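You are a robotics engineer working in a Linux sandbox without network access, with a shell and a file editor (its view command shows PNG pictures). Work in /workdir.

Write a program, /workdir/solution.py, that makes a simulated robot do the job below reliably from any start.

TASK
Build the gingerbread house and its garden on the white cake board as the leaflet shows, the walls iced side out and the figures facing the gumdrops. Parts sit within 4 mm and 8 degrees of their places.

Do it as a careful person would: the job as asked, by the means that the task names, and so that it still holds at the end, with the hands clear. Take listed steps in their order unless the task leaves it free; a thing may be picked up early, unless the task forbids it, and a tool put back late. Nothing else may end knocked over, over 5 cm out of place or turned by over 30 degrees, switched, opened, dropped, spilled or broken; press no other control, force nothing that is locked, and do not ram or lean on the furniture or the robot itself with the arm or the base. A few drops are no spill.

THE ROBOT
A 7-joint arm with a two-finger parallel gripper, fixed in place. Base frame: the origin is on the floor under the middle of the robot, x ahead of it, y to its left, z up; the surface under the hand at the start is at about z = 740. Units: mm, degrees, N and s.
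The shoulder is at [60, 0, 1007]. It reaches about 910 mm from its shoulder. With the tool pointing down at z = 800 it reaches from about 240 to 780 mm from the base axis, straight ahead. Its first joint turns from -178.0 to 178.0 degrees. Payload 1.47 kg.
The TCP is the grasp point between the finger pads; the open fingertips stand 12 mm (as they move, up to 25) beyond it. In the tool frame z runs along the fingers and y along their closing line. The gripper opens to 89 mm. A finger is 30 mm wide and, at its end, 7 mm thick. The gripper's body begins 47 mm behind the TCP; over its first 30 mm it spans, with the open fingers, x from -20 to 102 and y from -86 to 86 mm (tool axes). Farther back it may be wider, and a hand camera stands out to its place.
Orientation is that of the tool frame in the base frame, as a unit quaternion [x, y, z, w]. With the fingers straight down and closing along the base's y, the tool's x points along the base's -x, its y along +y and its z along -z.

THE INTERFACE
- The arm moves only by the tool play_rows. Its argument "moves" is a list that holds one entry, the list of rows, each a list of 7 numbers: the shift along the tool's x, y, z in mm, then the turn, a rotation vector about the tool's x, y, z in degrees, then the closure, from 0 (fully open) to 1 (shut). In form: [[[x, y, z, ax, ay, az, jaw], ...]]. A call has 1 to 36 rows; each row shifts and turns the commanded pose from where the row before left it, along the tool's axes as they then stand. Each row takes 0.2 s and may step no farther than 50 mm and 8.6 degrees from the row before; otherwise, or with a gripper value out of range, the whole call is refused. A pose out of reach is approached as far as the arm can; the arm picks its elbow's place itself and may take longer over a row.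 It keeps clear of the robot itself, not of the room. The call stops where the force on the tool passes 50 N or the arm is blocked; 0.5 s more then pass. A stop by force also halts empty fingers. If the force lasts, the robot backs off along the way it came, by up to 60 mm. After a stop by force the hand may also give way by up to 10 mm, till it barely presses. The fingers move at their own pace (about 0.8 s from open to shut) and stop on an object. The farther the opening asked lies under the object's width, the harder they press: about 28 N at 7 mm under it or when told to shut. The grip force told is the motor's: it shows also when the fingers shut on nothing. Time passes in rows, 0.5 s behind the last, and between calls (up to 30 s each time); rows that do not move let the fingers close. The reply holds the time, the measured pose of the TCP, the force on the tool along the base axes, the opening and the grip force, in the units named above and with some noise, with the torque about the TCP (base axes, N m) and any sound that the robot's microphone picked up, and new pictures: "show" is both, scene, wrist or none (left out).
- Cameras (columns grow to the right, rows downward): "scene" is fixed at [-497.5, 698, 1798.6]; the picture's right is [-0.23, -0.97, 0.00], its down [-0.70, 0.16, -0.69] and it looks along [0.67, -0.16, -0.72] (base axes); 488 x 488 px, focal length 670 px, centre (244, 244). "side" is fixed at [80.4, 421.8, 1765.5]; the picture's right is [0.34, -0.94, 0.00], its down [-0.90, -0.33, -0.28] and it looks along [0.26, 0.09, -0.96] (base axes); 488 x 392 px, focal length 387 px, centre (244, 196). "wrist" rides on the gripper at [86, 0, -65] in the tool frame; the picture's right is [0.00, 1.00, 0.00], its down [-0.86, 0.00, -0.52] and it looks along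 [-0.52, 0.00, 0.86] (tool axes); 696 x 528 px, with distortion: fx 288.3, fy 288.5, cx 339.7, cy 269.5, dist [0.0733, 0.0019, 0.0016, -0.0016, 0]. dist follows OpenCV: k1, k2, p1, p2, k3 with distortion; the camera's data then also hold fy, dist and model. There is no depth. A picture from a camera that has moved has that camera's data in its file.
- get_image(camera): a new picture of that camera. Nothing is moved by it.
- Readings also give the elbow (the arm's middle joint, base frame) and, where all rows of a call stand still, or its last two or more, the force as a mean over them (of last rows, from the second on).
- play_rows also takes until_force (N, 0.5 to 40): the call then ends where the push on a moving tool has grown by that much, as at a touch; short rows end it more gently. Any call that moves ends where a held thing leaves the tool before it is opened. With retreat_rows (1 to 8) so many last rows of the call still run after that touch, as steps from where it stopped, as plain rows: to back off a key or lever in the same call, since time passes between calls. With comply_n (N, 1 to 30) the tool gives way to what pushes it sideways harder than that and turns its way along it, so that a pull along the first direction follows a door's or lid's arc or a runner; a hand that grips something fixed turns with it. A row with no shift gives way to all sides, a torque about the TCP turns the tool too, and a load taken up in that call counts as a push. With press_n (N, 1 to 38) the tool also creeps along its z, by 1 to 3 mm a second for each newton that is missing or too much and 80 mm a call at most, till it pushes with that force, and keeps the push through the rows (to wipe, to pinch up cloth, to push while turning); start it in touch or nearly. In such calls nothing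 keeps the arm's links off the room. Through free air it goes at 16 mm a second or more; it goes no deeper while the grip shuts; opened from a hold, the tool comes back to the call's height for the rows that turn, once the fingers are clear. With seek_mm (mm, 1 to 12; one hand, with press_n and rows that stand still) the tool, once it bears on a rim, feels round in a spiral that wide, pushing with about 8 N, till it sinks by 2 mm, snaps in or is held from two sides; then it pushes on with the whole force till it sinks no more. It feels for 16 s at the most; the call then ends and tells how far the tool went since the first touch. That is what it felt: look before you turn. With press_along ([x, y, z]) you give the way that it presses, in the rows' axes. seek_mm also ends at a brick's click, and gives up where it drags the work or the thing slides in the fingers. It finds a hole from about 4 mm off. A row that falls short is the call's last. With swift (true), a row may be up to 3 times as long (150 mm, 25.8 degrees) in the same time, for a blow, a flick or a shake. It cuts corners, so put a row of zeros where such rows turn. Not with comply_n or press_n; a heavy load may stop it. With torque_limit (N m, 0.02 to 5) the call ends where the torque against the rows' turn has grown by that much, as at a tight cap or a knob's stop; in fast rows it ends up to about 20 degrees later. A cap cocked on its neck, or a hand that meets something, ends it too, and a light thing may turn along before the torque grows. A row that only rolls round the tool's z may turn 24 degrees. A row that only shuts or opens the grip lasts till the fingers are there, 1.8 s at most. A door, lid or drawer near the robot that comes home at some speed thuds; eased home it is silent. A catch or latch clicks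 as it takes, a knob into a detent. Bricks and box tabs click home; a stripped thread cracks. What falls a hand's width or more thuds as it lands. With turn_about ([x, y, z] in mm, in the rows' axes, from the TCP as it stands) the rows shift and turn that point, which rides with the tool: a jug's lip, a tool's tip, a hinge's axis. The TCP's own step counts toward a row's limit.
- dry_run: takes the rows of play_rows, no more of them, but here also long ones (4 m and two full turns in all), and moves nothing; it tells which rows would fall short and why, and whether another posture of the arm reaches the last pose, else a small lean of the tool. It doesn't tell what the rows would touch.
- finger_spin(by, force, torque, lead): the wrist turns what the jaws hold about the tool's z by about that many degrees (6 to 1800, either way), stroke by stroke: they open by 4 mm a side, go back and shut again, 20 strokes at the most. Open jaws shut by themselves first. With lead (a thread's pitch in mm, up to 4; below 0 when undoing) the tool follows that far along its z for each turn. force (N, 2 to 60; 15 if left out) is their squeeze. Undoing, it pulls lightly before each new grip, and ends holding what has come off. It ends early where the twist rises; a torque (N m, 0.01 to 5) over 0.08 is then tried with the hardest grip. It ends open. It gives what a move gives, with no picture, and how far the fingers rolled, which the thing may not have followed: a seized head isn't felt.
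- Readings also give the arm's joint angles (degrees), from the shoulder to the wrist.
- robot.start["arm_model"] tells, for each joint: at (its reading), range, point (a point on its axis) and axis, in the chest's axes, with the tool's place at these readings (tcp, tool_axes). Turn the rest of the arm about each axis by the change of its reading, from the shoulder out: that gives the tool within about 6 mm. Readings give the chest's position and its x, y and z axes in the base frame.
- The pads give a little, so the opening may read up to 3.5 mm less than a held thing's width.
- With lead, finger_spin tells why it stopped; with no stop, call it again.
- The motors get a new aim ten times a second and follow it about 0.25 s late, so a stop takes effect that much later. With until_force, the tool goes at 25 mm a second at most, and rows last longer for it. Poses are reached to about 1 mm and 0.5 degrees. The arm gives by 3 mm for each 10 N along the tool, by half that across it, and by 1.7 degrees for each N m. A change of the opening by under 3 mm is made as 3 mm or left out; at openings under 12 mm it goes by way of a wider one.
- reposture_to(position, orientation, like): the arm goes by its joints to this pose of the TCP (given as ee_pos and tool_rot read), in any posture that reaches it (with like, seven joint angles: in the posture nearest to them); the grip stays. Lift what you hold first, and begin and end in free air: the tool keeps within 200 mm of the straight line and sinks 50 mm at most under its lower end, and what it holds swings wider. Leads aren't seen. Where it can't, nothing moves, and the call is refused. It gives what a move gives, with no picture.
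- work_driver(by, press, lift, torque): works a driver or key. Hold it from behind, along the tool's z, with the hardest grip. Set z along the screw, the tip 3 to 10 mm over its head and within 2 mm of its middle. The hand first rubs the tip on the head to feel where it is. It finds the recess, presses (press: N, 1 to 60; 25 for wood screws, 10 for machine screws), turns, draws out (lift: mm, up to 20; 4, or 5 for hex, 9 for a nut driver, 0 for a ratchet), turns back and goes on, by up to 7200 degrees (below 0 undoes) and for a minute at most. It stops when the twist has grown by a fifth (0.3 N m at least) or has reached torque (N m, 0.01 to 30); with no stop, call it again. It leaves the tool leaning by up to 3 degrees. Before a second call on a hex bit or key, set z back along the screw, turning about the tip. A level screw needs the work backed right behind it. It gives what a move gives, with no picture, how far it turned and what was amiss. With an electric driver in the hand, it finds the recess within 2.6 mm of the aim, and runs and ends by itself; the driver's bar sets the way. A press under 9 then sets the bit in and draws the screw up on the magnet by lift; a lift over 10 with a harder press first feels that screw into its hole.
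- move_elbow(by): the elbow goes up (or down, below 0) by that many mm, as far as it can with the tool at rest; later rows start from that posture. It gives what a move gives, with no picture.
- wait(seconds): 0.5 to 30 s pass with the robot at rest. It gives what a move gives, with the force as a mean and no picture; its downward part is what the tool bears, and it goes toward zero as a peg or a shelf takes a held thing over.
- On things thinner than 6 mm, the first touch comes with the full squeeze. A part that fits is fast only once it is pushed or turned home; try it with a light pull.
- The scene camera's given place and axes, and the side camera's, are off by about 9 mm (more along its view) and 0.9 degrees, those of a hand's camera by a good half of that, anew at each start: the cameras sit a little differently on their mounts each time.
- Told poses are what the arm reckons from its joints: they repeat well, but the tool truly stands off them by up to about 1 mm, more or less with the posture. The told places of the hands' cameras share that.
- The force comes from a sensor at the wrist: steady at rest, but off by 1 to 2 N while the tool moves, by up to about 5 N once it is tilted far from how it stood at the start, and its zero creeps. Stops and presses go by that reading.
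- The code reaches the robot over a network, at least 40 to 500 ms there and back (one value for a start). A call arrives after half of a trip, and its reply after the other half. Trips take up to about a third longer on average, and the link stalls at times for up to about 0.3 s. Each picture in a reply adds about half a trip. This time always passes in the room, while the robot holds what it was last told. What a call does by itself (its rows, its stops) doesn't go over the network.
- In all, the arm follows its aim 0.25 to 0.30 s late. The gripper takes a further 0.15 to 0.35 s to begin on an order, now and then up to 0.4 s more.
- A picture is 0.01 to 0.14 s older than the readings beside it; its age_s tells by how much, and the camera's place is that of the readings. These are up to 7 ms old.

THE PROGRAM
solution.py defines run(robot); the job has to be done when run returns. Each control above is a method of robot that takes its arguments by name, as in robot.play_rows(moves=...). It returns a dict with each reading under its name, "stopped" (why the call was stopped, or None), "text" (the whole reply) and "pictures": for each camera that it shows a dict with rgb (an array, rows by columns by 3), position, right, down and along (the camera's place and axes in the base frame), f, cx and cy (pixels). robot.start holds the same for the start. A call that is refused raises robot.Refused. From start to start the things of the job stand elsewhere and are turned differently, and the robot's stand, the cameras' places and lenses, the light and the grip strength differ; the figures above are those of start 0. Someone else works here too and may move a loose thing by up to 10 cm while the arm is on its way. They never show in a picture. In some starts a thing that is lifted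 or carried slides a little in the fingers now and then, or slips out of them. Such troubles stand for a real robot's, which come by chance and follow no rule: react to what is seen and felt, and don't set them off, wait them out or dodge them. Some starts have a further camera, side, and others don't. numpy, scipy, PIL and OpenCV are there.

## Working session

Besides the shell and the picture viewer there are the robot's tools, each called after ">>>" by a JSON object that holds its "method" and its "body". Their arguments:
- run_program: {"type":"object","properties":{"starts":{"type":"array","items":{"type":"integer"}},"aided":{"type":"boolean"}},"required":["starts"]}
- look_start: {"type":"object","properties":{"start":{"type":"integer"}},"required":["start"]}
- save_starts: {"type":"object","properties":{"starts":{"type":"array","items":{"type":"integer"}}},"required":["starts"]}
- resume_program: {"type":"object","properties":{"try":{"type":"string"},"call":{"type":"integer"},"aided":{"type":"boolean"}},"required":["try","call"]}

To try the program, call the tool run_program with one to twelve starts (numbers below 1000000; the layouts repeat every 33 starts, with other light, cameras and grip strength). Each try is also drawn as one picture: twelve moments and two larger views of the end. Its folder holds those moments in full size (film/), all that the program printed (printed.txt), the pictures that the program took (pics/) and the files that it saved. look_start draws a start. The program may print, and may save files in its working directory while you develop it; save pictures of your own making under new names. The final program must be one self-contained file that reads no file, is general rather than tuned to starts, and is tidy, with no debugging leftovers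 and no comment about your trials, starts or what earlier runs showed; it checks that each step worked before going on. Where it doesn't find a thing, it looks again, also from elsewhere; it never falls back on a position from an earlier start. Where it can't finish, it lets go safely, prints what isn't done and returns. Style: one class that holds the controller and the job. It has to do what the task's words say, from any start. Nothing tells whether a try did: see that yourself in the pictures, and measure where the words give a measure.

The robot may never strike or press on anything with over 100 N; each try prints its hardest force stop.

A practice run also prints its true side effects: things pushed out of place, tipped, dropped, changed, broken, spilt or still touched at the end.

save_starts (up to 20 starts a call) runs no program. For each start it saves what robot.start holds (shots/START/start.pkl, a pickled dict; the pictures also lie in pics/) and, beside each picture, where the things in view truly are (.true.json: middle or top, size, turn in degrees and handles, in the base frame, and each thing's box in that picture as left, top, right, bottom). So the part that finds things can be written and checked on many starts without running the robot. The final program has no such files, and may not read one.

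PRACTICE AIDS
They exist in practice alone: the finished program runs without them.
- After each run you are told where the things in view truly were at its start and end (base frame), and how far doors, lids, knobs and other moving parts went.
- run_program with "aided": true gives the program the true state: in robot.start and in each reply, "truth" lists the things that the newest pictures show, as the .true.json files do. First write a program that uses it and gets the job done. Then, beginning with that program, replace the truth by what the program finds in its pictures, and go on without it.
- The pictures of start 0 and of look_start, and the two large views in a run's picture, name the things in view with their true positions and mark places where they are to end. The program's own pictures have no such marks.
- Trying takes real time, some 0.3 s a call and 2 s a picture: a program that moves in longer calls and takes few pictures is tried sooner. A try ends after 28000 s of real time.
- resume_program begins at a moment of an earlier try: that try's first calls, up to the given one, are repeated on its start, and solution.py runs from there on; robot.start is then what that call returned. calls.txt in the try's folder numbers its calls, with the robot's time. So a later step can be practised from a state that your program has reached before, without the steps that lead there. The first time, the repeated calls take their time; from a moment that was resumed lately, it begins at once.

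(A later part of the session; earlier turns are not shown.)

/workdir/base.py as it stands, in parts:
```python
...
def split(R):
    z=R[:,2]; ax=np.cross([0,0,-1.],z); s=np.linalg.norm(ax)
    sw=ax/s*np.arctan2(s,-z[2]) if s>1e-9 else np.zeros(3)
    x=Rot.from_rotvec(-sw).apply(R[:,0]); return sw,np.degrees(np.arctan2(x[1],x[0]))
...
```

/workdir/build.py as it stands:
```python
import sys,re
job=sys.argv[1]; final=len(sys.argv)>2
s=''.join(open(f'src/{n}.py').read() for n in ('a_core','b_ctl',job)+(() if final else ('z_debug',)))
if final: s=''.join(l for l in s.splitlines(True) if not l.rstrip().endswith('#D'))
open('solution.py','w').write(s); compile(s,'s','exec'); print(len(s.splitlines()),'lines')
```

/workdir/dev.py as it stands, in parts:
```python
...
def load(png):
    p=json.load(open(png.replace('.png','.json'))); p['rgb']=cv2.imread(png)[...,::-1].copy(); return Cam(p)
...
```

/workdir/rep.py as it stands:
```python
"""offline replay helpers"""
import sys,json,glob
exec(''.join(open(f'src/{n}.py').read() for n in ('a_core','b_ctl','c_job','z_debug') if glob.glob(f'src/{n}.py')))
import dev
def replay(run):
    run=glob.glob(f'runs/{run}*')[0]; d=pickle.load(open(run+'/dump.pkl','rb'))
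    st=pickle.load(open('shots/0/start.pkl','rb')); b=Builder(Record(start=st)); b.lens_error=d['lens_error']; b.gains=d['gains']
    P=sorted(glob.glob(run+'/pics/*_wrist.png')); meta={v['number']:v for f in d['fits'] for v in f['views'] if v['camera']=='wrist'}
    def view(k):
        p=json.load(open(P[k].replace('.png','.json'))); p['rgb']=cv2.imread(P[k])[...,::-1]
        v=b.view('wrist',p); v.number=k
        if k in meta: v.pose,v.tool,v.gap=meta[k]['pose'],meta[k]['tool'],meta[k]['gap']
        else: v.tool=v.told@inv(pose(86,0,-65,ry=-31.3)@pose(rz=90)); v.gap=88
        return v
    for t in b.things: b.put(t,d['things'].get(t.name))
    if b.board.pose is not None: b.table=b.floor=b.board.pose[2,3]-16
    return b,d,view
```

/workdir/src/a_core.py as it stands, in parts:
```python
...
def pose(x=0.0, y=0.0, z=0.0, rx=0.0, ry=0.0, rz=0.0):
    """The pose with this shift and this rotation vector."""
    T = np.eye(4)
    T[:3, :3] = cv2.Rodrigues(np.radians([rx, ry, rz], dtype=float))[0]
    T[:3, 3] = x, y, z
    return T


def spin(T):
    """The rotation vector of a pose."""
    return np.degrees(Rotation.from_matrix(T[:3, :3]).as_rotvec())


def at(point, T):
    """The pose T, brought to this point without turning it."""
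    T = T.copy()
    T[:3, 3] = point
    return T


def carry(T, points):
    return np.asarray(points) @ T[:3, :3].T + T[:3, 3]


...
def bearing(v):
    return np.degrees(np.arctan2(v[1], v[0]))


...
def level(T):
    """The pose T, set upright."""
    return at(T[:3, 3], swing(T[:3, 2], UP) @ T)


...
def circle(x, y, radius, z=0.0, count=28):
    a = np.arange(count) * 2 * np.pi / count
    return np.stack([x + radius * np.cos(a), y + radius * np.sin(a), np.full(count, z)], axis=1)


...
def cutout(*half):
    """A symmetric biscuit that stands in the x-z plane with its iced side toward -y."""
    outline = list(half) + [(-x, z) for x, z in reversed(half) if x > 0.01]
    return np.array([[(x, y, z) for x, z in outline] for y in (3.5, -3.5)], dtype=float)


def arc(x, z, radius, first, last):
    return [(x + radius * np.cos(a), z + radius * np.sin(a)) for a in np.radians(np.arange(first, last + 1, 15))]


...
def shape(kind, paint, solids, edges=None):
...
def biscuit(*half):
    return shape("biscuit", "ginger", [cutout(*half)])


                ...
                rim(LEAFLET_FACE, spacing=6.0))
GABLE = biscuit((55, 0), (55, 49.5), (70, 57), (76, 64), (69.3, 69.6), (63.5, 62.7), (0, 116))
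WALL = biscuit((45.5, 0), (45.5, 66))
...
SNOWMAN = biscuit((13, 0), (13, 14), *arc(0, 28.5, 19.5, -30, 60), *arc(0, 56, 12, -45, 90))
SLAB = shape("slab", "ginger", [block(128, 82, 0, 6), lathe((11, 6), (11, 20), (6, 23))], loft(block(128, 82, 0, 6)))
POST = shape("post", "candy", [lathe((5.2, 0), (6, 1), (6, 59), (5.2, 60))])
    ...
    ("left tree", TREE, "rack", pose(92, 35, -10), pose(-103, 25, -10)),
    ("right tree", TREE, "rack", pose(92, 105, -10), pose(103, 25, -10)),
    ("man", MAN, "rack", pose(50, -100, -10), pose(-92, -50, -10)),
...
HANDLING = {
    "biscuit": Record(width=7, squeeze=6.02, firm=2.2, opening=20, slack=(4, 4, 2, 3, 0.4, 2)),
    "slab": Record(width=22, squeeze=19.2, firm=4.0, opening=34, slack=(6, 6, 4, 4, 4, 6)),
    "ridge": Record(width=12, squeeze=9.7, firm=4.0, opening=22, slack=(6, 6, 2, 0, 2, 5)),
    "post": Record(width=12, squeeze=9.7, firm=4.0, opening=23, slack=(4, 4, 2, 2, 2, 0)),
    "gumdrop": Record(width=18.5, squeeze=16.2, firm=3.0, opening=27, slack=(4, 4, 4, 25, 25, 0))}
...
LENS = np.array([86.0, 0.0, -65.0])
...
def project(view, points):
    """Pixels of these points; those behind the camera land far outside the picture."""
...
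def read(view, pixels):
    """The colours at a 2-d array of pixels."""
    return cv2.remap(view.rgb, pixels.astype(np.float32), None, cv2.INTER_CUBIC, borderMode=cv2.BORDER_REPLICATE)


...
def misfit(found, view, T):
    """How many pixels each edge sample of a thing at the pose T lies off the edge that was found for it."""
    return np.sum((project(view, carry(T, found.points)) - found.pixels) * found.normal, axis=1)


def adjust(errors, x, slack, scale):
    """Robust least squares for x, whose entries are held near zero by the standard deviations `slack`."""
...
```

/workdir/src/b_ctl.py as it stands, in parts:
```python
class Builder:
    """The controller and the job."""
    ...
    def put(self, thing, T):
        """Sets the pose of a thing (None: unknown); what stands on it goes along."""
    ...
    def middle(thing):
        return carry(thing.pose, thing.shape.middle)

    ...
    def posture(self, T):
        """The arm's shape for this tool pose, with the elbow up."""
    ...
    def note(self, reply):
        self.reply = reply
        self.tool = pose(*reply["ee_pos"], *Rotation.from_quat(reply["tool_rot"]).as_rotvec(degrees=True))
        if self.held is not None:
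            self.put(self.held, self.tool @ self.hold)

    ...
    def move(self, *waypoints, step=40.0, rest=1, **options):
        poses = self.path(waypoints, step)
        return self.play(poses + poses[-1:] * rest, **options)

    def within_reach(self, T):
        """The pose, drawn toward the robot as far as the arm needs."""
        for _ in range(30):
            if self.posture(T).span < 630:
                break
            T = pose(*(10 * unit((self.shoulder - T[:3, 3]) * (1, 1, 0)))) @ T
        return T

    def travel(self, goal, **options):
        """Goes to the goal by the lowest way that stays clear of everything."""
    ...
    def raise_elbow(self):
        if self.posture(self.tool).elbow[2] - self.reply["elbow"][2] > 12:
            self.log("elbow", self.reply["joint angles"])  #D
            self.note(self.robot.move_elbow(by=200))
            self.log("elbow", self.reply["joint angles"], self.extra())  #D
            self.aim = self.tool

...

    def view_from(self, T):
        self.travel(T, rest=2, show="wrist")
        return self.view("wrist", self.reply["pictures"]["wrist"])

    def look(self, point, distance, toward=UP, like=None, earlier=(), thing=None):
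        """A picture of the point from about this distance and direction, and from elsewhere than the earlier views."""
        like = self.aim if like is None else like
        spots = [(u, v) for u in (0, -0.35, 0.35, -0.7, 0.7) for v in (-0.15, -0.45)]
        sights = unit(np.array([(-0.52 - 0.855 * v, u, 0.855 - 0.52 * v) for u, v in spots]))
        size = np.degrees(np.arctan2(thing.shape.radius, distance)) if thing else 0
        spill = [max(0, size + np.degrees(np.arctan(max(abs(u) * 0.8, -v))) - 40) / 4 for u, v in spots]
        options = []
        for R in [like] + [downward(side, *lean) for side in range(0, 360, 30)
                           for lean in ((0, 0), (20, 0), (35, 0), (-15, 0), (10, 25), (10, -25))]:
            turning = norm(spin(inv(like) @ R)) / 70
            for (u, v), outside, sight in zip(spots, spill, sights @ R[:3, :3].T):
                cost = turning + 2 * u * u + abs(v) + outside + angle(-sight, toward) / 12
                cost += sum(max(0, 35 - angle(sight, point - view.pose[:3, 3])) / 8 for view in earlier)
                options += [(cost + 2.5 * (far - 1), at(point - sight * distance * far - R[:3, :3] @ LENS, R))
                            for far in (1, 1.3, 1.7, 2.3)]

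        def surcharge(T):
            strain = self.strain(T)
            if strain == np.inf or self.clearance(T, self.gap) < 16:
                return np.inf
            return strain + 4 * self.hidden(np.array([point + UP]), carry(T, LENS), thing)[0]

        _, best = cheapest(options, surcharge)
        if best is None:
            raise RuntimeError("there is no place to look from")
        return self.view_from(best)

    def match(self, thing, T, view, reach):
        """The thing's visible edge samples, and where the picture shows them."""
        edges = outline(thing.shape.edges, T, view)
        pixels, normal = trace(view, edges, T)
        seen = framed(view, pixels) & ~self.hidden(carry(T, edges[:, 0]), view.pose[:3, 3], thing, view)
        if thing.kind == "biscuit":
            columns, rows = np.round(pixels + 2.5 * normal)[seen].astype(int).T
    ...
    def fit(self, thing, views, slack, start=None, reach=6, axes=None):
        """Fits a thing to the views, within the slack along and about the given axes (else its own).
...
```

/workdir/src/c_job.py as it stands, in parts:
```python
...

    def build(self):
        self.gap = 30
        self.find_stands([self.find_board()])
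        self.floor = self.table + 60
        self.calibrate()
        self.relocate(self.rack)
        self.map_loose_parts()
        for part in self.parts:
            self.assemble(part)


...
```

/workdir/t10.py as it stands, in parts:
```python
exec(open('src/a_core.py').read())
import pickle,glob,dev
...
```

```bash
cd /workdir && python - <<'E'
import pickle,numpy as np
c=open('src/c_job.py').read()
i=c.index("    def build(self):")
d=pickle.load(open('runs/018_start2/dump.pkl','rb'))
P={k:np.round(v,4).tolist() for k,v in d['things'].items() if v is not None}
open('src/x_joints.py','w').write(c[:i]+f'''    def view_from(self, T):
        self.travel(T, rest=1)
        j = self.reply["joint angles"]
        self.log(j, "bearing", bearing(T[:3, 3] - 247 * T[:3, 2] - self.shoulder), "twist", self.twist(T), "span", self.posture(T).span, "roll", self.posture(T).roll, "elbow low", self.posture(T).elbow[2] - self.reply["elbow"][2])
        if abs(j[2]) > 70:
            self.note(self.robot.move_elbow(by=200)); self.aim = self.tool
            j = self.reply["joint angles"]
            self.log("   raised", j, self.extra(), (inv(T) @ self.tool)[:3, 3], "elbow low", self.posture(T).elbow[2] - self.reply["elbow"][2])
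        if abs(j[2]) > 70:
            self.travel(self.within_reach(at((*T[:2, 3], 1000), T)))
            T = self.tool
            b = bearing(T[:3, 3] - 247 * T[:3, 2] - self.shoulder)
            self.note(self.robot.reposture_to(position=self.reply["ee_pos"], orientation=self.reply["tool_rot"], like=[b, 0, 0, j[3], 0, j[5], -self.twist(T)]))
            self.aim = self.tool
            self.log("   repostured", self.reply["joint angles"], self.extra(), (inv(T) @ self.tool)[:3, 3])
        return Record(pose=at(carry(T, LENS), T))

    def build(self):
        self.gap = 30
        P = {P!r}
        for t in self.things:
            self.put(t, np.array(P[t.name]))
        self.floor = 800
        twist = self.twist(self.aim)
        self.move(self.within_reach(at((*self.aim[:2, 3], 1060), pose(rz=np.clip(twist, -90, 90) - twist) @ self.aim)))
        self.raise_elbow()
        for k in (0, 2, 11, 13, 14, 4, 6, 7, 10, 15, 16, 17):
            thing = self.parts[k]; views = []; stand = thing.on or self.tray
            for d in ((0, -1.6, 1), (0.9, -0.7, 1), (-0.9, -0.7, 1), (0.6, 0.9, 1), (0, 0, 1))[:5 if k < 16 else 3]:
                try:
                    views.append(self.look(self.middle(thing), 105 + 0.8 * thing.shape.radius, stand.pose[:3, :3] @ d, earlier=views, thing=thing))
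                except RuntimeError as e:
                    self.log("ERR", e, self.reply["joint angles"])


def run(robot):
    Builder(robot).build()
''')
E
python build.py x_joints
```

```text
1312 lines
```

>>> {"method": "run_program", "body": {"starts": [2]}}

```text
start 2: the program ran to its end; ended at 297 s after 64 calls; force stops 0; side effects: none; picture: runs/019_start2/film.png
truly, at the start (base frame, mm): slotted cake board middle [484.0, 79.0, 748.0], turned -90.0 degrees; back gable middle [595.0, 412.0, 804.0], turned -90.0 degrees; door gable middle [525.0, 412.0, 804.0], turned -90.0 degrees; gingerbread wall middle [455.0, 434.0, 779.0], turned -90.0 degrees; gingerbread wall middle [455.0, 306.0, 779.0], turned -90.0 degrees; gingerbread tree middle [595.0, 278.0, 786.0], turned -90.0 degrees; gingerbread tree middle [525.0, 278.0, 786.0], turned -90.0 degrees; gingerbread man middle [390.0, 320.0, 779.0], turned -90.0 degrees; gingerbread snowman middle [390.0, 420.0, 780.0], turned -90.0 degrees; roof slab middle [618.0, -205.0, 767.0], turned -94.0 degrees; roof slab middle [529.0, -199.0, 767.0], turned -94.0 degrees; long candy stick middle [456.0, -194.0, 768.0], turned -4.0 degrees; short candy stick middle [622.0, -341.0, 775.0], turned 86.0 degrees; short candy stick middle [574.0, -337.0, 775.0], turned 86.0 degrees; short candy stick middle [526.0, -334.0, 775.0], turned 86.0 degrees; short candy stick middle [478.0, -331.0, 775.0], turned 86.0 degrees
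truly, at the end (base frame, mm): slotted cake board middle [484.0, 79.0, 748.0], turned -90.0 degrees; back gable middle [595.0, 412.0, 804.0], turned -90.0 degrees; door gable middle [525.0, 412.0, 804.0], turned -90.0 degrees; gingerbread wall middle [455.0, 434.0, 779.0], turned -90.0 degrees; gingerbread wall middle [455.0, 306.0, 779.0], turned -90.0 degrees; gingerbread tree middle [595.0, 278.0, 786.0], turned -90.0 degrees; gingerbread tree middle [525.0, 278.0, 786.0], turned -90.0 degrees; gingerbread man middle [390.0, 320.0, 779.0], turned -90.0 degrees; gingerbread snowman middle [390.0, 420.0, 780.0], turned -90.0 degrees; roof slab middle [618.0, -205.0, 767.0], turned -94.0 degrees; roof slab middle [529.0, -199.0, 767.0], turned -94.0 degrees; long candy stick middle [456.0, -194.0, 768.0], turned -4.0 degrees; short candy stick middle [622.0, -341.0, 775.0], turned 86.0 degrees; short candy stick middle [574.0, -337.0, 775.0], turned 86.0 degrees; short candy stick middle [526.0, -334.0, 775.0], turned 86.0 degrees; short candy stick middle [478.0, -331.0, 775.0], turned 86.0 degrees
```

```bash
cd /workdir; cut -c1-220 runs/019*/log.txt
```

```text
[1 3s] elbow [-83.3, -33.6, 56.5, 115.5, 27.7, 85.0, 65.3]
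[1 5s] elbow [-39.2, -16.6, 25.6, 116.9, 7.3, 78.2, 83.6] ['out of reach, approached as far as the arm can: row 1']
[2 13s] [7.4, 27.1, 43.2, 103.5, -39.0, 59.0, -81.8] bearing 45.82 twist 104.18 span 490.57 roll 17.68 elbow low 11.61
[3 21s] OFF [0.29 2.94 0.41] [-0.02 -0.11 -0.16] [25.0, 20.0, 18.9, 109.3, 7.2, 41.7, 127.1]
[3 21s] [25.0, 20.0, 18.9, 109.3, 7.2, 41.7, 127.1] bearing 40.5 twist -130.5 span 477.78 roll 15.37 elbow low 1.15
[4 29s] [24.2, 48.8, 39.1, 68.6, -45.5, 73.5, -83.4] bearing 48.18 twist 101.82 span 594.81 roll 15.94 elbow low 18.0
[5 37s] [25.1, 46.0, 18.0, 66.5, 2.3, 67.1, 96.4] bearing 35.36 twist -95.36 span 603.29 roll 15.87 elbow low 3.11
[6 39s] [47.3, 44.2, 8.7, 67.8, -24.8, 78.4, 121.2] bearing 53.06 twist -113.06 span 598.61 roll 18.77 elbow low 1.87
[8 49s] [2.2, 11.5, 37.8, 128.7, -30.4, 33.8, -117.0] bearing 42.06 twist 137.94 span 390.72 roll 16.82 elbow low 2.23
[10 58s] [4.1, -4.7, 33.5, 139.1, 23.9, 37.7, 109.6] bearing 34.65 twist -124.65 span 345.59 roll 18.06 elbow low 0.0
[11 65s] [0.7, 21.7, 45.4, 115.2, -35.4, 58.7, -54.0] bearing 44.0 twist 76.0 span 445.68 roll 17.51 elbow low 9.19
[12 71s] [5.0, 20.1, 30.6, 113.4, 4.2, 55.9, 62.1] bearing 32.07 twist -62.07 span 459.32 roll 15.2 elbow low 3.76
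[13 73s] [22.8, 7.7, 28.3, 125.2, -31.9, 49.1, 102.4] bearing 53.17 twist -83.17 span 407.71 roll 25.42 elbow low 0.99
[14 80s] [-4.4, 16.4, 36.1, 122.8, -35.5, 41.6, -93.4] bearing 32.89 twist 117.11 span 414.32 roll 19.96 elbow low 4.48
[15 88s] [8.1, 6.4, 22.0, 127.8, 16.9, 40.3, 107.1] bearing 27.32 twist -117.32 span 397.24 roll 18.66 elbow low 0.34
[16 96s] [2.7, 31.6, 43.0, 99.5, -42.2, 58.5, -86.0] bearing 39.88 twist 110.12 span 503.7 roll 17.46 elbow low 15.91
[17 103s] [13.6, 31.1, 17.1, 97.1, 7.7, 53.6, 83.7] bearing 26.5 twist -86.5 span 519.99 roll 17.6 elbow low 2.27
[18 106s] [36.5, 23.1, 7.8, 102.9, -25.8, 61.5, 117.8] bearing 44.77 twist -104.77 span 498.46 roll 21.6 elbow low -0.03
[19 113s] [17.0, -1.2, 31.0, 137.4, -18.4, 35.0, -117.6] bearing 51.0 twist 129.0 span 352.79 roll 17.82 elbow low 0.28
[21 122s] [1.6, -9.2, 44.9, 144.7, 30.6, 34.6, 112.3] bearing 43.07 twist -133.07 span 313.91 roll 17.74 elbow low 2.19
[22 130s] [3.6, 21.9, 51.8, 116.1, -40.2, 55.3, -72.0] bearing 53.05 twist 96.95 span 440.54 roll 18.98 elbow low 11.79
[23 138s] [9.4, 16.1, 29.5, 117.8, 9.6, 46.6, 91.3] bearing 35.39 twist -95.39 span 442.68 roll 18.89 elbow low 2.33
[24 140s] [23.7, 13.1, 29.2, 123.9, -8.8, 44.9, 118.7] bearing 52.18 twist -112.18 span 414.78 roll 0.0 elbow low 1.62
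[25 148s] [3.7, 22.0, 56.7, 117.6, -42.0, 49.6, -94.8] bearing 58.3 twist 121.7 span 432.13 roll 17.82 elbow low 13.96
[26 150s] [-15.3, 8.8, 61.5, 135.0, -33.5, 34.6, -108.2] bearing 49.04 twist 130.96 span 359.97 roll 18.98 elbow low 2.74
[27 153s] [22.2, 36.9, 45.5, 94.0, -44.9, 66.6, -67.1] bearing 58.92 twist 91.08 span 521.59 roll 17.42 elbow low 21.66
[28 160s] [25.6, 27.0, 22.6, 101.7, 5.6, 49.1, 102.1] bearing 43.57 twist -103.57 span 504.43 roll 17.9 elbow low 3.18
[29 161s] [42.8, 26.4, 17.8, 103.2, -10.0, 51.9, 125.2] bearing 58.38 twist -118.38 span 495.82 roll 0.0 elbow low 2.68
[30 166s] [0.2, 5.5, -22.1, 134.4, 25.3, 33.8, 108.2] bearing -25.06 twist -124.94 span 364.74 roll 19.95 elbow low 0.7
[31 168s] [-8.3, 21.5, -23.1, 113.1, 31.5, 43.5, 98.2] bearing -31.91 twist -118.09 span 455.52 roll 18.81 elbow low 3.41
[33 178s] [-23.7, 9.4, 3.2, 128.5, -19.4, 32.0, -125.1] bearing -18.01 twist 138.01 span 393.02 roll 16.62 elbow low 1.15
[34 182s] [-16.4, 29.2, -11.4, 95.8, -1.5, 68.8, -26.5] bearing -25.58 twist 25.58 span 522.71 roll 6.78 elbow low 0.84
[35 185s] [-28.6, 2.8, -5.0, 129.9, 28.0, 41.7, -83.8] bearing -36.84 twist 66.84 span 387.2 roll 25.47 elbow low 0.34
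[36 186s] [-31.3, -14.6, -13.8, 158.3, 53.5, 39.1, -118.6] bearing -54.05 twist 84.05 span 250.39 roll 49.94 elbow low 1.09
[37 192s] [-38.2, 5.4, 7.2, 132.5, 20.8, 44.3, 73.7] bearing -33.61 twist -86.39 span 376.87 roll 19.84 elbow low 0.08
[38 200s] [-29.8, 2.7, 7.5, 137.2, -24.1, 36.8, -93.3] bearing -18.96 twist 108.96 span 354.52 roll 21.31 elbow low 0.22
[39 204s] [-32.6, 13.5, 6.4, 118.9, -0.5, 62.4, 4.1] bearing -26.54 twist -3.46 span 436.8 roll 0.98 elbow low -0.36
[40 207s] [-30.9, -13.3, 12.7, 152.3, -22.9, 27.6, 61.2] bearing -13.39 twist -46.61 span 282.16 roll 25.0 elbow low 0.32
[41 210s] [-37.7, 8.3, -2.4, 127.7, 22.1, 41.0, 93.5] bearing -42.84 twist -107.16 span 397.85 roll 20.07 elbow low 0.55
[42 212s] [-42.7, 26.0, -1.9, 102.2, 20.0, 49.6, 92.8] bearing -46.12 twist -103.88 span 500.79 roll 18.22 elbow low 0.68
[43 220s] [-55.6, 7.9, 16.5, 129.6, -24.0, 35.5, -110.7] bearing -36.48 twist 126.48 span 388.49 roll 18.78 elbow low 0.75
[44 224s] [-45.3, 34.2, 7.9, 86.4, -14.0, 72.1, -32.6] bearing -38.75 twist 38.75 span 552.15 roll 9.73 elbow low 1.06
[45 226s] [-74.5, 17.1, 26.0, 119.8, 18.0, 42.4, -92.7] bearing -52.8 twist 82.8 span 434.86 roll 26.41 elbow low 2.17
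[46 228s] [-80.1, 22.7, 31.9, 116.4, 34.3, 43.6, -106.1] bearing -55.08 twist 85.08 span 450.36 roll 45.01 elbow low 4.99
[47 231s] [-57.8, 22.6, 13.3, 112.9, 32.3, 33.4, -13.7] bearing -49.73 twist -8.04 span 462.97 roll 36.31 elbow low 0.42
[48 237s] [-46.0, 29.9, 18.4, 98.2, -29.2, 49.1, -101.9] bearing -28.83 twist 118.83 span 512.12 roll 17.1 elbow low 3.34
[49 241s] [-40.3, 46.4, 6.3, 67.8, -4.9, 66.2, -34.1] bearing -36.33 twist 36.33 span 599.59 roll 0.0 elbow low 1.68
[50 242s] [-52.8, 26.8, 18.1, 108.4, 8.1, 30.3, -44.1] bearing -38.55 twist 38.55 span 479.6 roll 20.7 elbow low 2.77
[51 248s] [-41.2, -12.4, 22.4, 154.5, 32.3, 31.1, 104.0] bearing -24.24 twist -125.76 span 265.72 roll 20.93 elbow low 0.55
[52 252s] [-38.5, -4.7, 15.7, 143.6, 20.3, 48.8, 52.7] bearing -25.07 twist -64.93 span 323.25 roll 16.99 elbow low 0.3
[53 259s] [-18.8, -12.3, 3.9, 156.0, -21.5, 27.3, -116.5] bearing -10.36 twist 130.36 span 262.22 roll 20.29 elbow low 0.78
[54 265s] [-29.9, 0.8, 11.5, 136.1, 3.2, 58.0, 9.7] bearing -18.79 twist -11.21 span 359.08 roll 3.27 elbow low 0.28
[55 266s] [-28.2, -23.6, 15.1, 160.4, 8.9, 42.6, 9.1] bearing -14.19 twist -15.81 span 240.98 roll 0.0 elbow low 1.61
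[56 271s] [-48.8, -35.5, 16.2, 168.6, 34.0, 44.4, 90.7] bearing -39.12 twist -110.88 span 192.81 roll 18.59 elbow low 3.15
[57 273s] [-55.6, -7.3, 13.0, 146.2, 26.0, 39.1, 87.3] bearing -46.21 twist -103.78 span 310.11 roll 20.95 elbow low 0.2
[59 283s] [-20.0, -28.3, -6.6, 165.4, -22.3, 32.0, -128.1] bearing -21.88 twist 141.88 span 212.25 roll 14.51 elbow low -0.03
[61 293s] [-69.0, -6.5, 9.1, 144.8, 23.9, 36.3, 101.3] bearing -63.57 twist -116.43 span 317.7 roll 20.08 elbow low -0.01
[62 295s] [-73.8, 11.8, 13.1, 122.9, 16.8, 47.0, 77.3] bearing -63.34 twist -86.66 span 420.1 roll 19.03 elbow low 0.83
[63 297s] [-62.4, -16.6, 21.5, 154.7, 29.6, 32.9, 114.9] bearing -45.79 twist -134.21 span 264.63 roll 17.62 elbow low 1.32
```

```bash
cd /workdir && cat > t16.py <<'E'
exec(open('rep.py').read())
def cal(b,views,show=False):
    start,x=level(b.board.pose),np.zeros(12); x[6:]=[*b.lens_error[:3,3],*spin(b.lens_error)]
    seen=lambda view,x: Record(**{**vars(view),"pose":view.told@pose(*x[6:])})
    for reach in (8,5,3,2,2,2):
        found=[m for view in views if (m:=b.match(b.board,start@pose(*x[:6]),seen(view,x),reach))]
        x=adjust(lambda x: np.concatenate([misfit(m,seen(m.view,x),start@pose(*x[:6])) for m in found]),x,np.array((9,9,9,0,0,3,6,6,6,1,1,1.0)),reach/5)
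    T=start@pose(*x[:6]); print(len(found),T[:3,3],round(bearing(T[:3,0]),2),x[6:],np.round([m.hits/m.count for m in found],2)[:12])
for run in ('018_start1','018_start2'):
    b,d,view=replay(run); print(run,len(glob.glob(f'runs/{run}/pics/*_wrist.png')))
    V=[view(k) for k in range(60)]
    for v in V: v.gap=30
    for k in range(1,11): print(k,carry(inv(b.board.pose),V[k].pose[:3,3]).round(),end=' ')
    print()
    cal(b,V[5:11]); cal(b,V[1:11]); cal(b,V[1:17]); cal(b,V[1:])
E
python t16.py
```

```text
018_start1 79
1 [-22.  18. 493.] 2 [172. 215. 486.] 3 [290.   6. 486.] 4 [-290.   -1.  485.] 5 [-85. -23. 198.] 6 [ 25. -19. 246.] 7 [  1. 134. 201.] 8 [  9.   2. 190.] 9 [ 71. -53. 198.] 10 [-26.   1. 199.] 
6 [460.01 -69.41 756.  ] -90.54 [ 2.26  0.51 -8.13  0.01 -0.46  0.81] [0.98 0.97 0.96 0.99 0.99 0.98]
10 [460.01 -69.41 755.96] -89.94 [ 1.46  0.42 -8.12 -0.01 -0.18  0.27] [0.99 0.98 0.99 0.99 0.98 0.91 0.95 0.99 0.99 0.97]
16 [460.03 -69.37 756.07] -89.94 [ 1.47  0.58 -8.19  0.02 -0.18  0.26] [0.99 0.98 0.99 0.99 0.98 0.92 0.96 0.99 0.99 0.98 0.71 0.56]
50 [460.03 -69.32 756.56] -89.94 [ 1.67  0.98 -8.55  0.07 -0.2   0.24] [0.99 0.98 0.99 0.98 0.98 0.89 0.98 0.97 0.98 0.92 0.72 0.83]
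018_start2 61
1 [ 17.  26. 494.] 2 [172. 213. 499.] 3 [287.   4. 498.] 4 [-292.    3.  503.] 5 [-67. -49. 199.] 6 [ 19.  -9. 188.] 7 [-48. 117. 203.] 8 [ -7.  -5. 190.] 9 [ 76. -19. 199.] 10 [-26.  -3. 198.] 
6 [484.53  78.78 755.82] -89.84 [-1.75 -0.76  6.9   0.27  0.34 -0.  ] [0.99 1.   0.99 1.   0.99 0.99]
10 [484.54  78.79 755.84] -89.73 [-2.07 -0.96  6.84  0.22  0.44 -0.09] [0.99 0.99 0.99 0.99 0.99 1.   0.99 0.99 0.99 0.99]
16 [484.55  78.79 755.82] -89.71 [-2.07 -1.01  6.88  0.21  0.44 -0.11] [0.99 0.99 0.98 0.99 0.99 0.99 0.99 0.99 0.99 0.99 0.99 0.98]
51 [484.49  78.84 755.85] -89.7 [-1.85 -0.87  6.94  0.22  0.4  -0.12] [0.99 0.99 0.99 0.99 0.97 0.98 0.99 0.99 0.99 0.99 0.99 0.98]
```

```bash
cd /workdir && cat > t17.py <<'E'
exec(open('rep.py').read())
L={'018_start1':[1.6,0.8,-8.4,0.05,-0.19,0.25],'018_start2':[-1.9,-0.9,6.9,0.22,0.41,-0.11]}
data={}
for run in L:
    b,d,view=replay(run); b.lens_error=pose(*L[run])
    def vw(k):
        v=view(k); v.pose=v.told@b.lens_error; return v
    data[run]=(b,[(name,T,[vw(k) for k in ks]) for name,T,ks in d['kept']])
def part(b,name): return [t for t in b.parts if t.name==name][0]
def rect(th,T,v,label):
    face=3.5*np.sign(carry(inv(T),v.pose[:3,3])[1])
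    hw,hh=th.shape.corners[:,0].max()+4,th.shape.corners[:,2].max()+5; W,H=520,760; k=min(W/2/hw,H/(hh+2))
    X,Z=np.meshgrid((np.arange(W)-W/2)/k,hh-np.arange(H)/k)
    im=read(v,project(v,carry(T,np.stack([X,X*0+face,Z],-1)))); im=(255*np.clip(im/200,0,1)**.7).astype('u1')[...,::-1].copy()
    o=th.shape.solids[0][0][:,::2]; cv2.polylines(im,[np.round(np.c_[o[:,0]*k+W/2,(hh-o[:,1])*k]*8).astype('i4')],True,(255,255,0),1,cv2.LINE_AA,3)
    for x in range(-80,81,5):
        for z in range(0,121,5): cv2.circle(im,(int(x*k+W/2),int((hh-z)*k)),1+(x%10==0 and z%10==0),(0,255,0),-1)
    cv2.putText(im,f"{label} eye {carry(inv(T),v.pose[:3,3]).round()}",(3,14),0,.5,(0,255,255)); return im
if __name__=='__main__':
    rows=[]
    for run,(b,items) in data.items():
        tiles=[]
        for name,T,views in items:
            th=part(b,name)
            if th.kind!='biscuit': continue
            T,s=b.fit(th,views,HANDLING['biscuit'].slack,T,6); print(run,name,T[:3,3],round(s,2))
            if name in('right tree','man','snowman'): tiles.append(rect(th,T,min(views,key=lambda v:carry(inv(T),v.pose[:3,3])[2]/abs(carry(inv(T),v.pose[:3,3])[1])),name))
        rows.append(np.hstack(tiles))
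    cv2.imwrite('v/a.png',np.vstack(rows))
E
python t17.py
```

```text
018_start1 door gable [474.36 263.   746.08] 0.67
018_start1 left wall [403.89 156.97 745.41] 0.73
018_start1 left tree [474.72 128.28 745.82] 0.59
018_start1 right tree [544.75 128.28 745.91] 0.57
018_start1 man [339.26 170.43 745.47] 0.63
018_start1 snowman [339.74 270.44 746.58] 0.63
018_start2 door gable [524.82 411.87 745.05] 0.74
018_start2 left wall [454.32 305.43 744.92] 0.72
018_start2 left tree [524.57 278.05 745.22] 0.62
018_start2 right tree [595.2  277.91 745.07] 0.67
018_start2 man [390.1  320.37 745.41] 0.64
018_start2 snowman [390.39 419.93 746.31] 0.61
```

View /workdir/v/a.png

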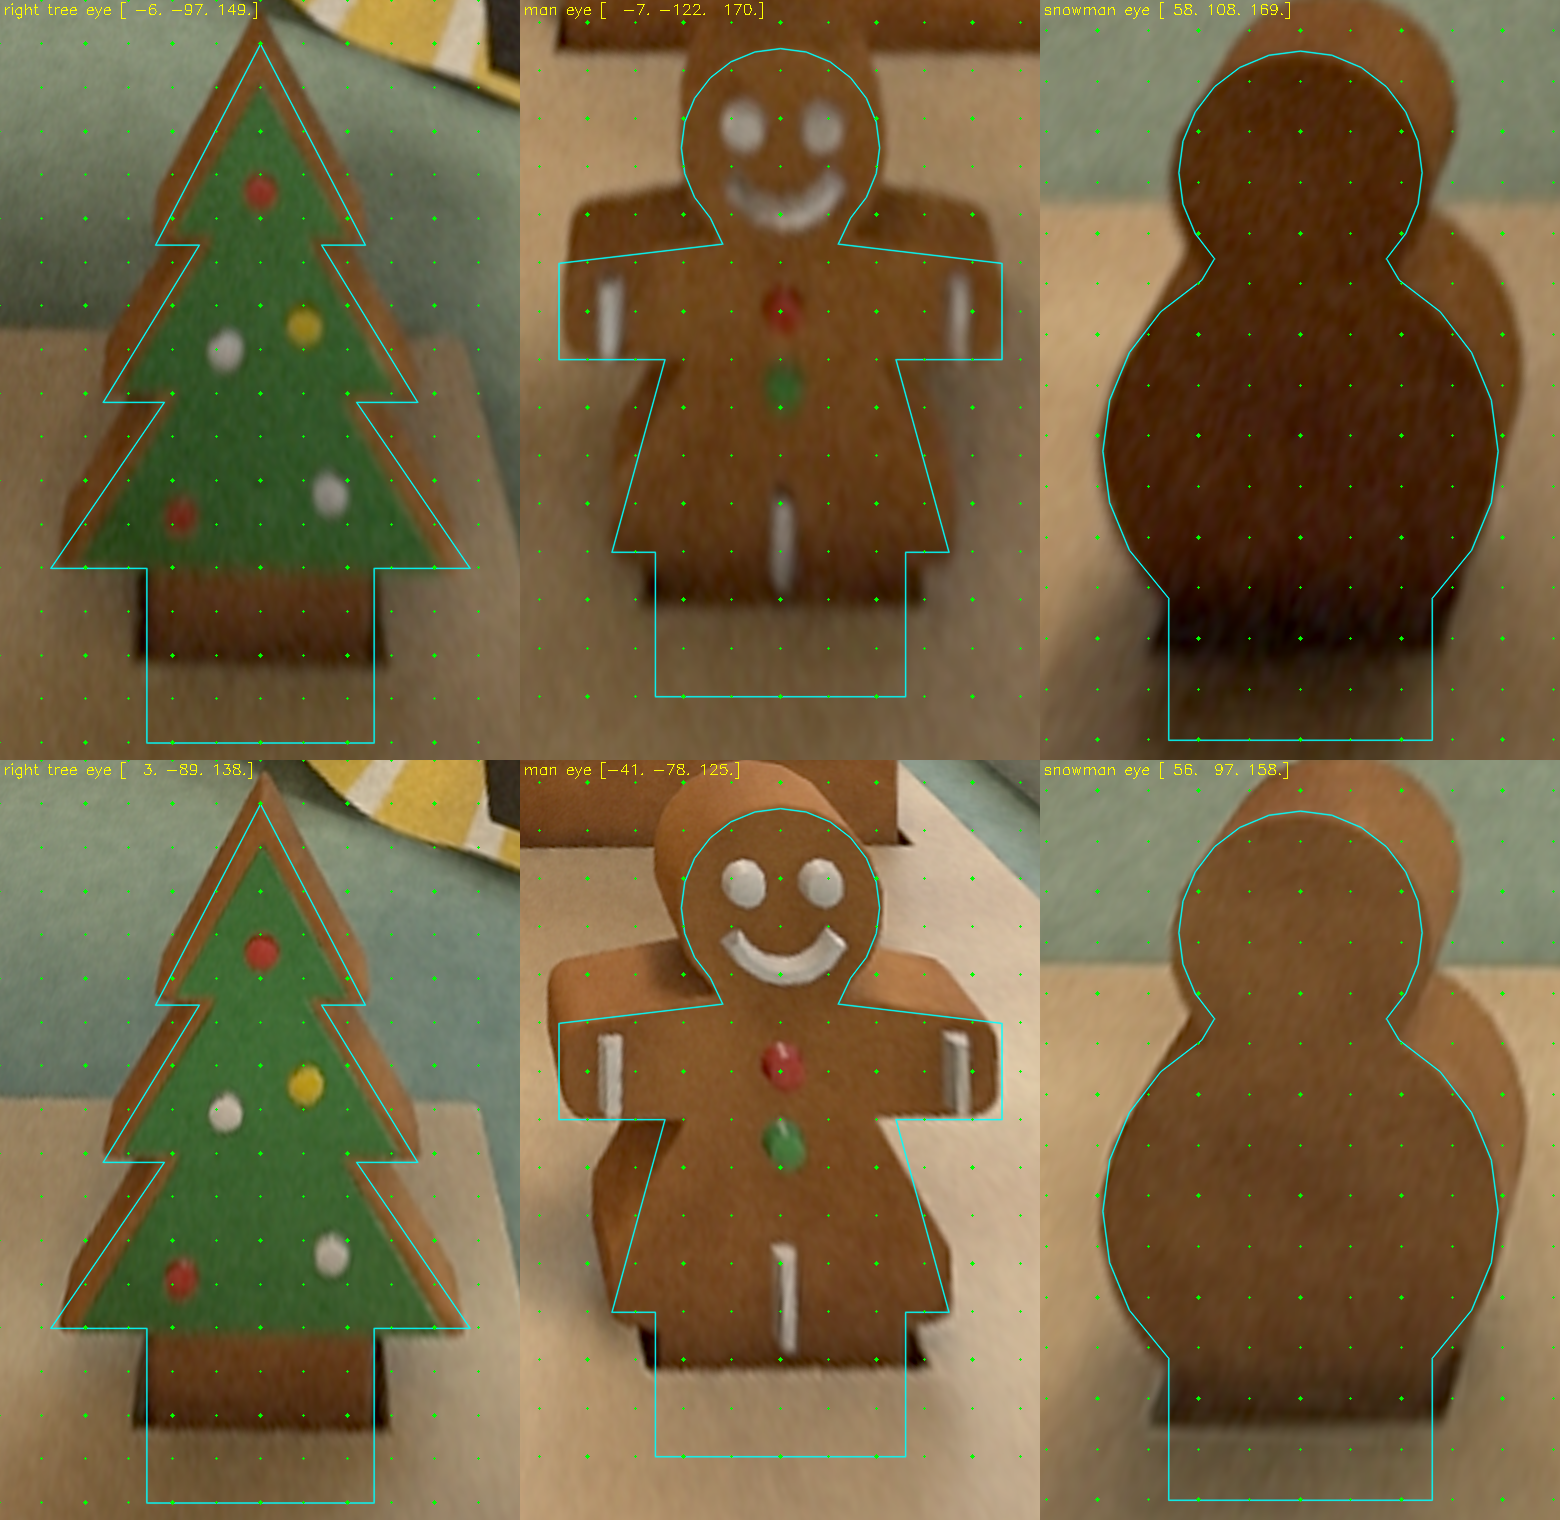

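```bash
cd /workdir && cat > t18.py <<'E'
__name__='x'; exec(open('t17.py').read())
from scipy.optimize import least_squares
forms={
'door gable':(lambda p:[(55,0),(55,p[0]),(p[1],p[2]),(p[3],p[4]),(p[5],p[6]),(p[7],p[8]),(0,p[9])],[49.5,70,57,75,64,69.3,69.6,63.5,62.7,116]),
'left wall':(lambda p:[(p[0],0),(p[0],p[1])],[45.5,66]),
'tree':(lambda p:[(13,0),(13,p[0]),(p[1],p[0]),(p[1],p[0]+1.5),(p[2],p[3]),(p[4],p[3]),(p[4],p[3]+1.5),(p[5],p[6]),(p[7],p[6]),(p[7],p[6]+1.5),(0.7,p[8])],[20,23,11,39,17.5,7,57,11.5,79]),
'man':(lambda p:[(13,0),(13,p[0]),(p[1],p[2]),(p[1],p[3]),(p[4],p[5]),(p[6]-1.5,p[5]),(p[6],p[5]+1.5),(p[6],p[7]),(p[8],p[9]),*arc(0,p[10],p[11],-45,90)],[13,17,14,18,10,35,22.3,44,6,46.5,56,10]),
'snowman':(lambda p:[(13,0),(13,p[0]),*arc(0,p[1],p[2],-30,60),*arc(0,p[3],p[4],-45,90)],[14,28.5,19.5,56,12])}
for key,(f,p0) in forms.items():
    p=np.array(p0,float)
    items=[[b,part(b,n),T,vs,{'018_start1':745.7,'018_start2':745.0}[run]] for run,(b,it) in data.items() for n,T,vs in it if n==key or (key=='tree' and 'tree' in n)]
    for it in range(5):
        sh=biscuit(*f(p)); V=sh.solids[0][0][:,::2]; obs=[]; sc=[]
        for item in items:
            b,th,T,vs,z=item; th.shape=sh
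            if key not in('door gable','left wall'): T=at((*T[:2,3],z),T)
            T,s=b.fit(th,vs,(3,3,0 if key not in('door gable','left wall') else .3,.3,.2,1),T,4); item[2]=T; sc.append(round(s,2))
            for v in vs:
                m=b.match(th,T,v,3)
                if m is None or not len(m.points): continue
                A,B=V,np.roll(V,-1,0); q=m.points[:,None,::2]; t=np.clip(np.sum((q-A)*(B-A),2)/np.sum((B-A)**2,1),0,1); k=np.argmin(norm(A+t[...,None]*(B-A)-q,axis=2),1)
                obs.append((m,T,k,t[np.arange(len(k)),k]))
        def res(q):
            W=cutout(*f(q))[0][:,::2]; out=[(q-p0)/1.0]
            for m,T,k,t in obs:
                P=m.points.copy(); P[:,::2]=W[k]+t[:,None]*(W[(k+1)%len(W)]-W[k]); out.append(np.sum((project(m.view,carry(T,P))-m.pixels)*m.normal,1))
            return np.concatenate(out)
        p=least_squares(res,p,loss='cauchy',f_scale=1.0).x
    print(key,sc,np.round(p,1).tolist(),'median',np.median(abs(res(p))).round(2),[round(i[2][2,3],1) for i in items])
E
python t18.py; python show.py 018_start1 "post,ridge,orange,purple" 65-100 320
```

```text
door gable [0.78, 0.81] [49.5, 69.1, 58.5, 75.1, 64.7, 70.1, 69.1, 63.9, 61.9, 116.4] median 0.42 [745.9, 745.2]
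left wall [0.85, 0.91] [44.8, 66.0] median 0.27 [745.4, 744.9]
tree [0.62, 0.6, 0.65, 0.67] [18.8, 23.0, 11.8, 38.6, 17.9, 7.7, 56.4, 11.8, 78.8] median 0.54 [745.7, 745.7, 745.0, 745.0]
man [0.82, 0.84] [13.0, 17.7, 14.2, 21.0, 9.6, 35.3, 22.7, 43.8, 7.7, 47.8, 56.7, 10.8] median 0.37 [745.7, 745.0]
snowman [0.81, 0.84] [13.6, 28.9, 19.9, 55.9, 13.0] median 0.28 [745.7, 745.0]
124
```

```bash
cd /workdir && python - <<'E'
s=open('src/a_core.py').read()
a=s.index("GABLE = biscuit"); b=s.index("SLAB = shape")
s=s[:a]+'''GABLE = biscuit((55, 0), (55, 49.5), (69.1, 58.5), (75.1, 64.7), (70.1, 69.1), (63.9, 62), (0, 116.3))
WALL = biscuit((45, 0), (45, 66))
TREE = biscuit((13, 0), (13, 19), (23, 19), (23, 20.5), (11.8, 38.6), (17.9, 38.6), (17.9, 40), (7.7, 56.4), (11.8, 56.4),
               (11.8, 58), (0.7, 78.8))
MAN = biscuit((13, 0), (13, 13), (17.7, 14.2), (17.7, 21), (9.6, 35.3), (21.2, 35.3), (22.7, 36.8), (22.7, 43.8), (7.7, 47.8),
              *arc(0, 56.7, 10.8, -45, 90))
SNOWMAN = biscuit((13, 0), (13, 13.6), *arc(0, 28.9, 19.9, -30, 60), *arc(0, 55.9, 13, -45, 90))
'''+s[b:]
open('src/a_core.py','w').write(s)
E
cat > t19.py <<'E'
__name__='x'; exec(open('t17.py').read())
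b,items=data['018_start1']; b.fits=[]; Builder.fits=b.fits
for name,T,vs in items:
    th=part(b,name)
    if th.kind in('post','ridge') or name.split()[0] in ('orange','purple','yellow','red'):
        T,s=b.fit(th,vs,HANDLING[th.kind].slack,T,6); print(name,T[:3,3],spin(T),s)
import os; os.makedirs('runs/tmp',exist_ok=True); os.system('rm -rf runs/tmp/pics; ln -s ../018_start1/pics runs/tmp/pics'); pickle.dump(dict(fits=b.fits),open('runs/tmp/dump.pkl','wb'))
E
python t19.py; python show.py tmp "post,ridge,gumdrop" 0-100 320
```

```text
ridge stick [ 367.69 -335.7   768.52] [ -0.03  -0.03 -93.45] 0.779783167004601
back left post [ 391.06 -472.01  745.32] [  0.17   0.16 -93.18] 0.644052647519541
red gumdrop [ 321.69 -301.81  765.86] [0.12 0.07 0.  ] 0.928011531860104
yellow gumdrop [ 350.77 -220.82  749.64] [-65.2   70.19  66.88] 0.8323527469011532
orange gumdrop [ 379.43 -440.66  765.43] [ 0.1  1.9 -0. ] 0.8583999755844914
purple gumdrop [ 474.32 -214.89  751.15] [115.42 114.66 -23.81] 0.8817248907378918
24
```

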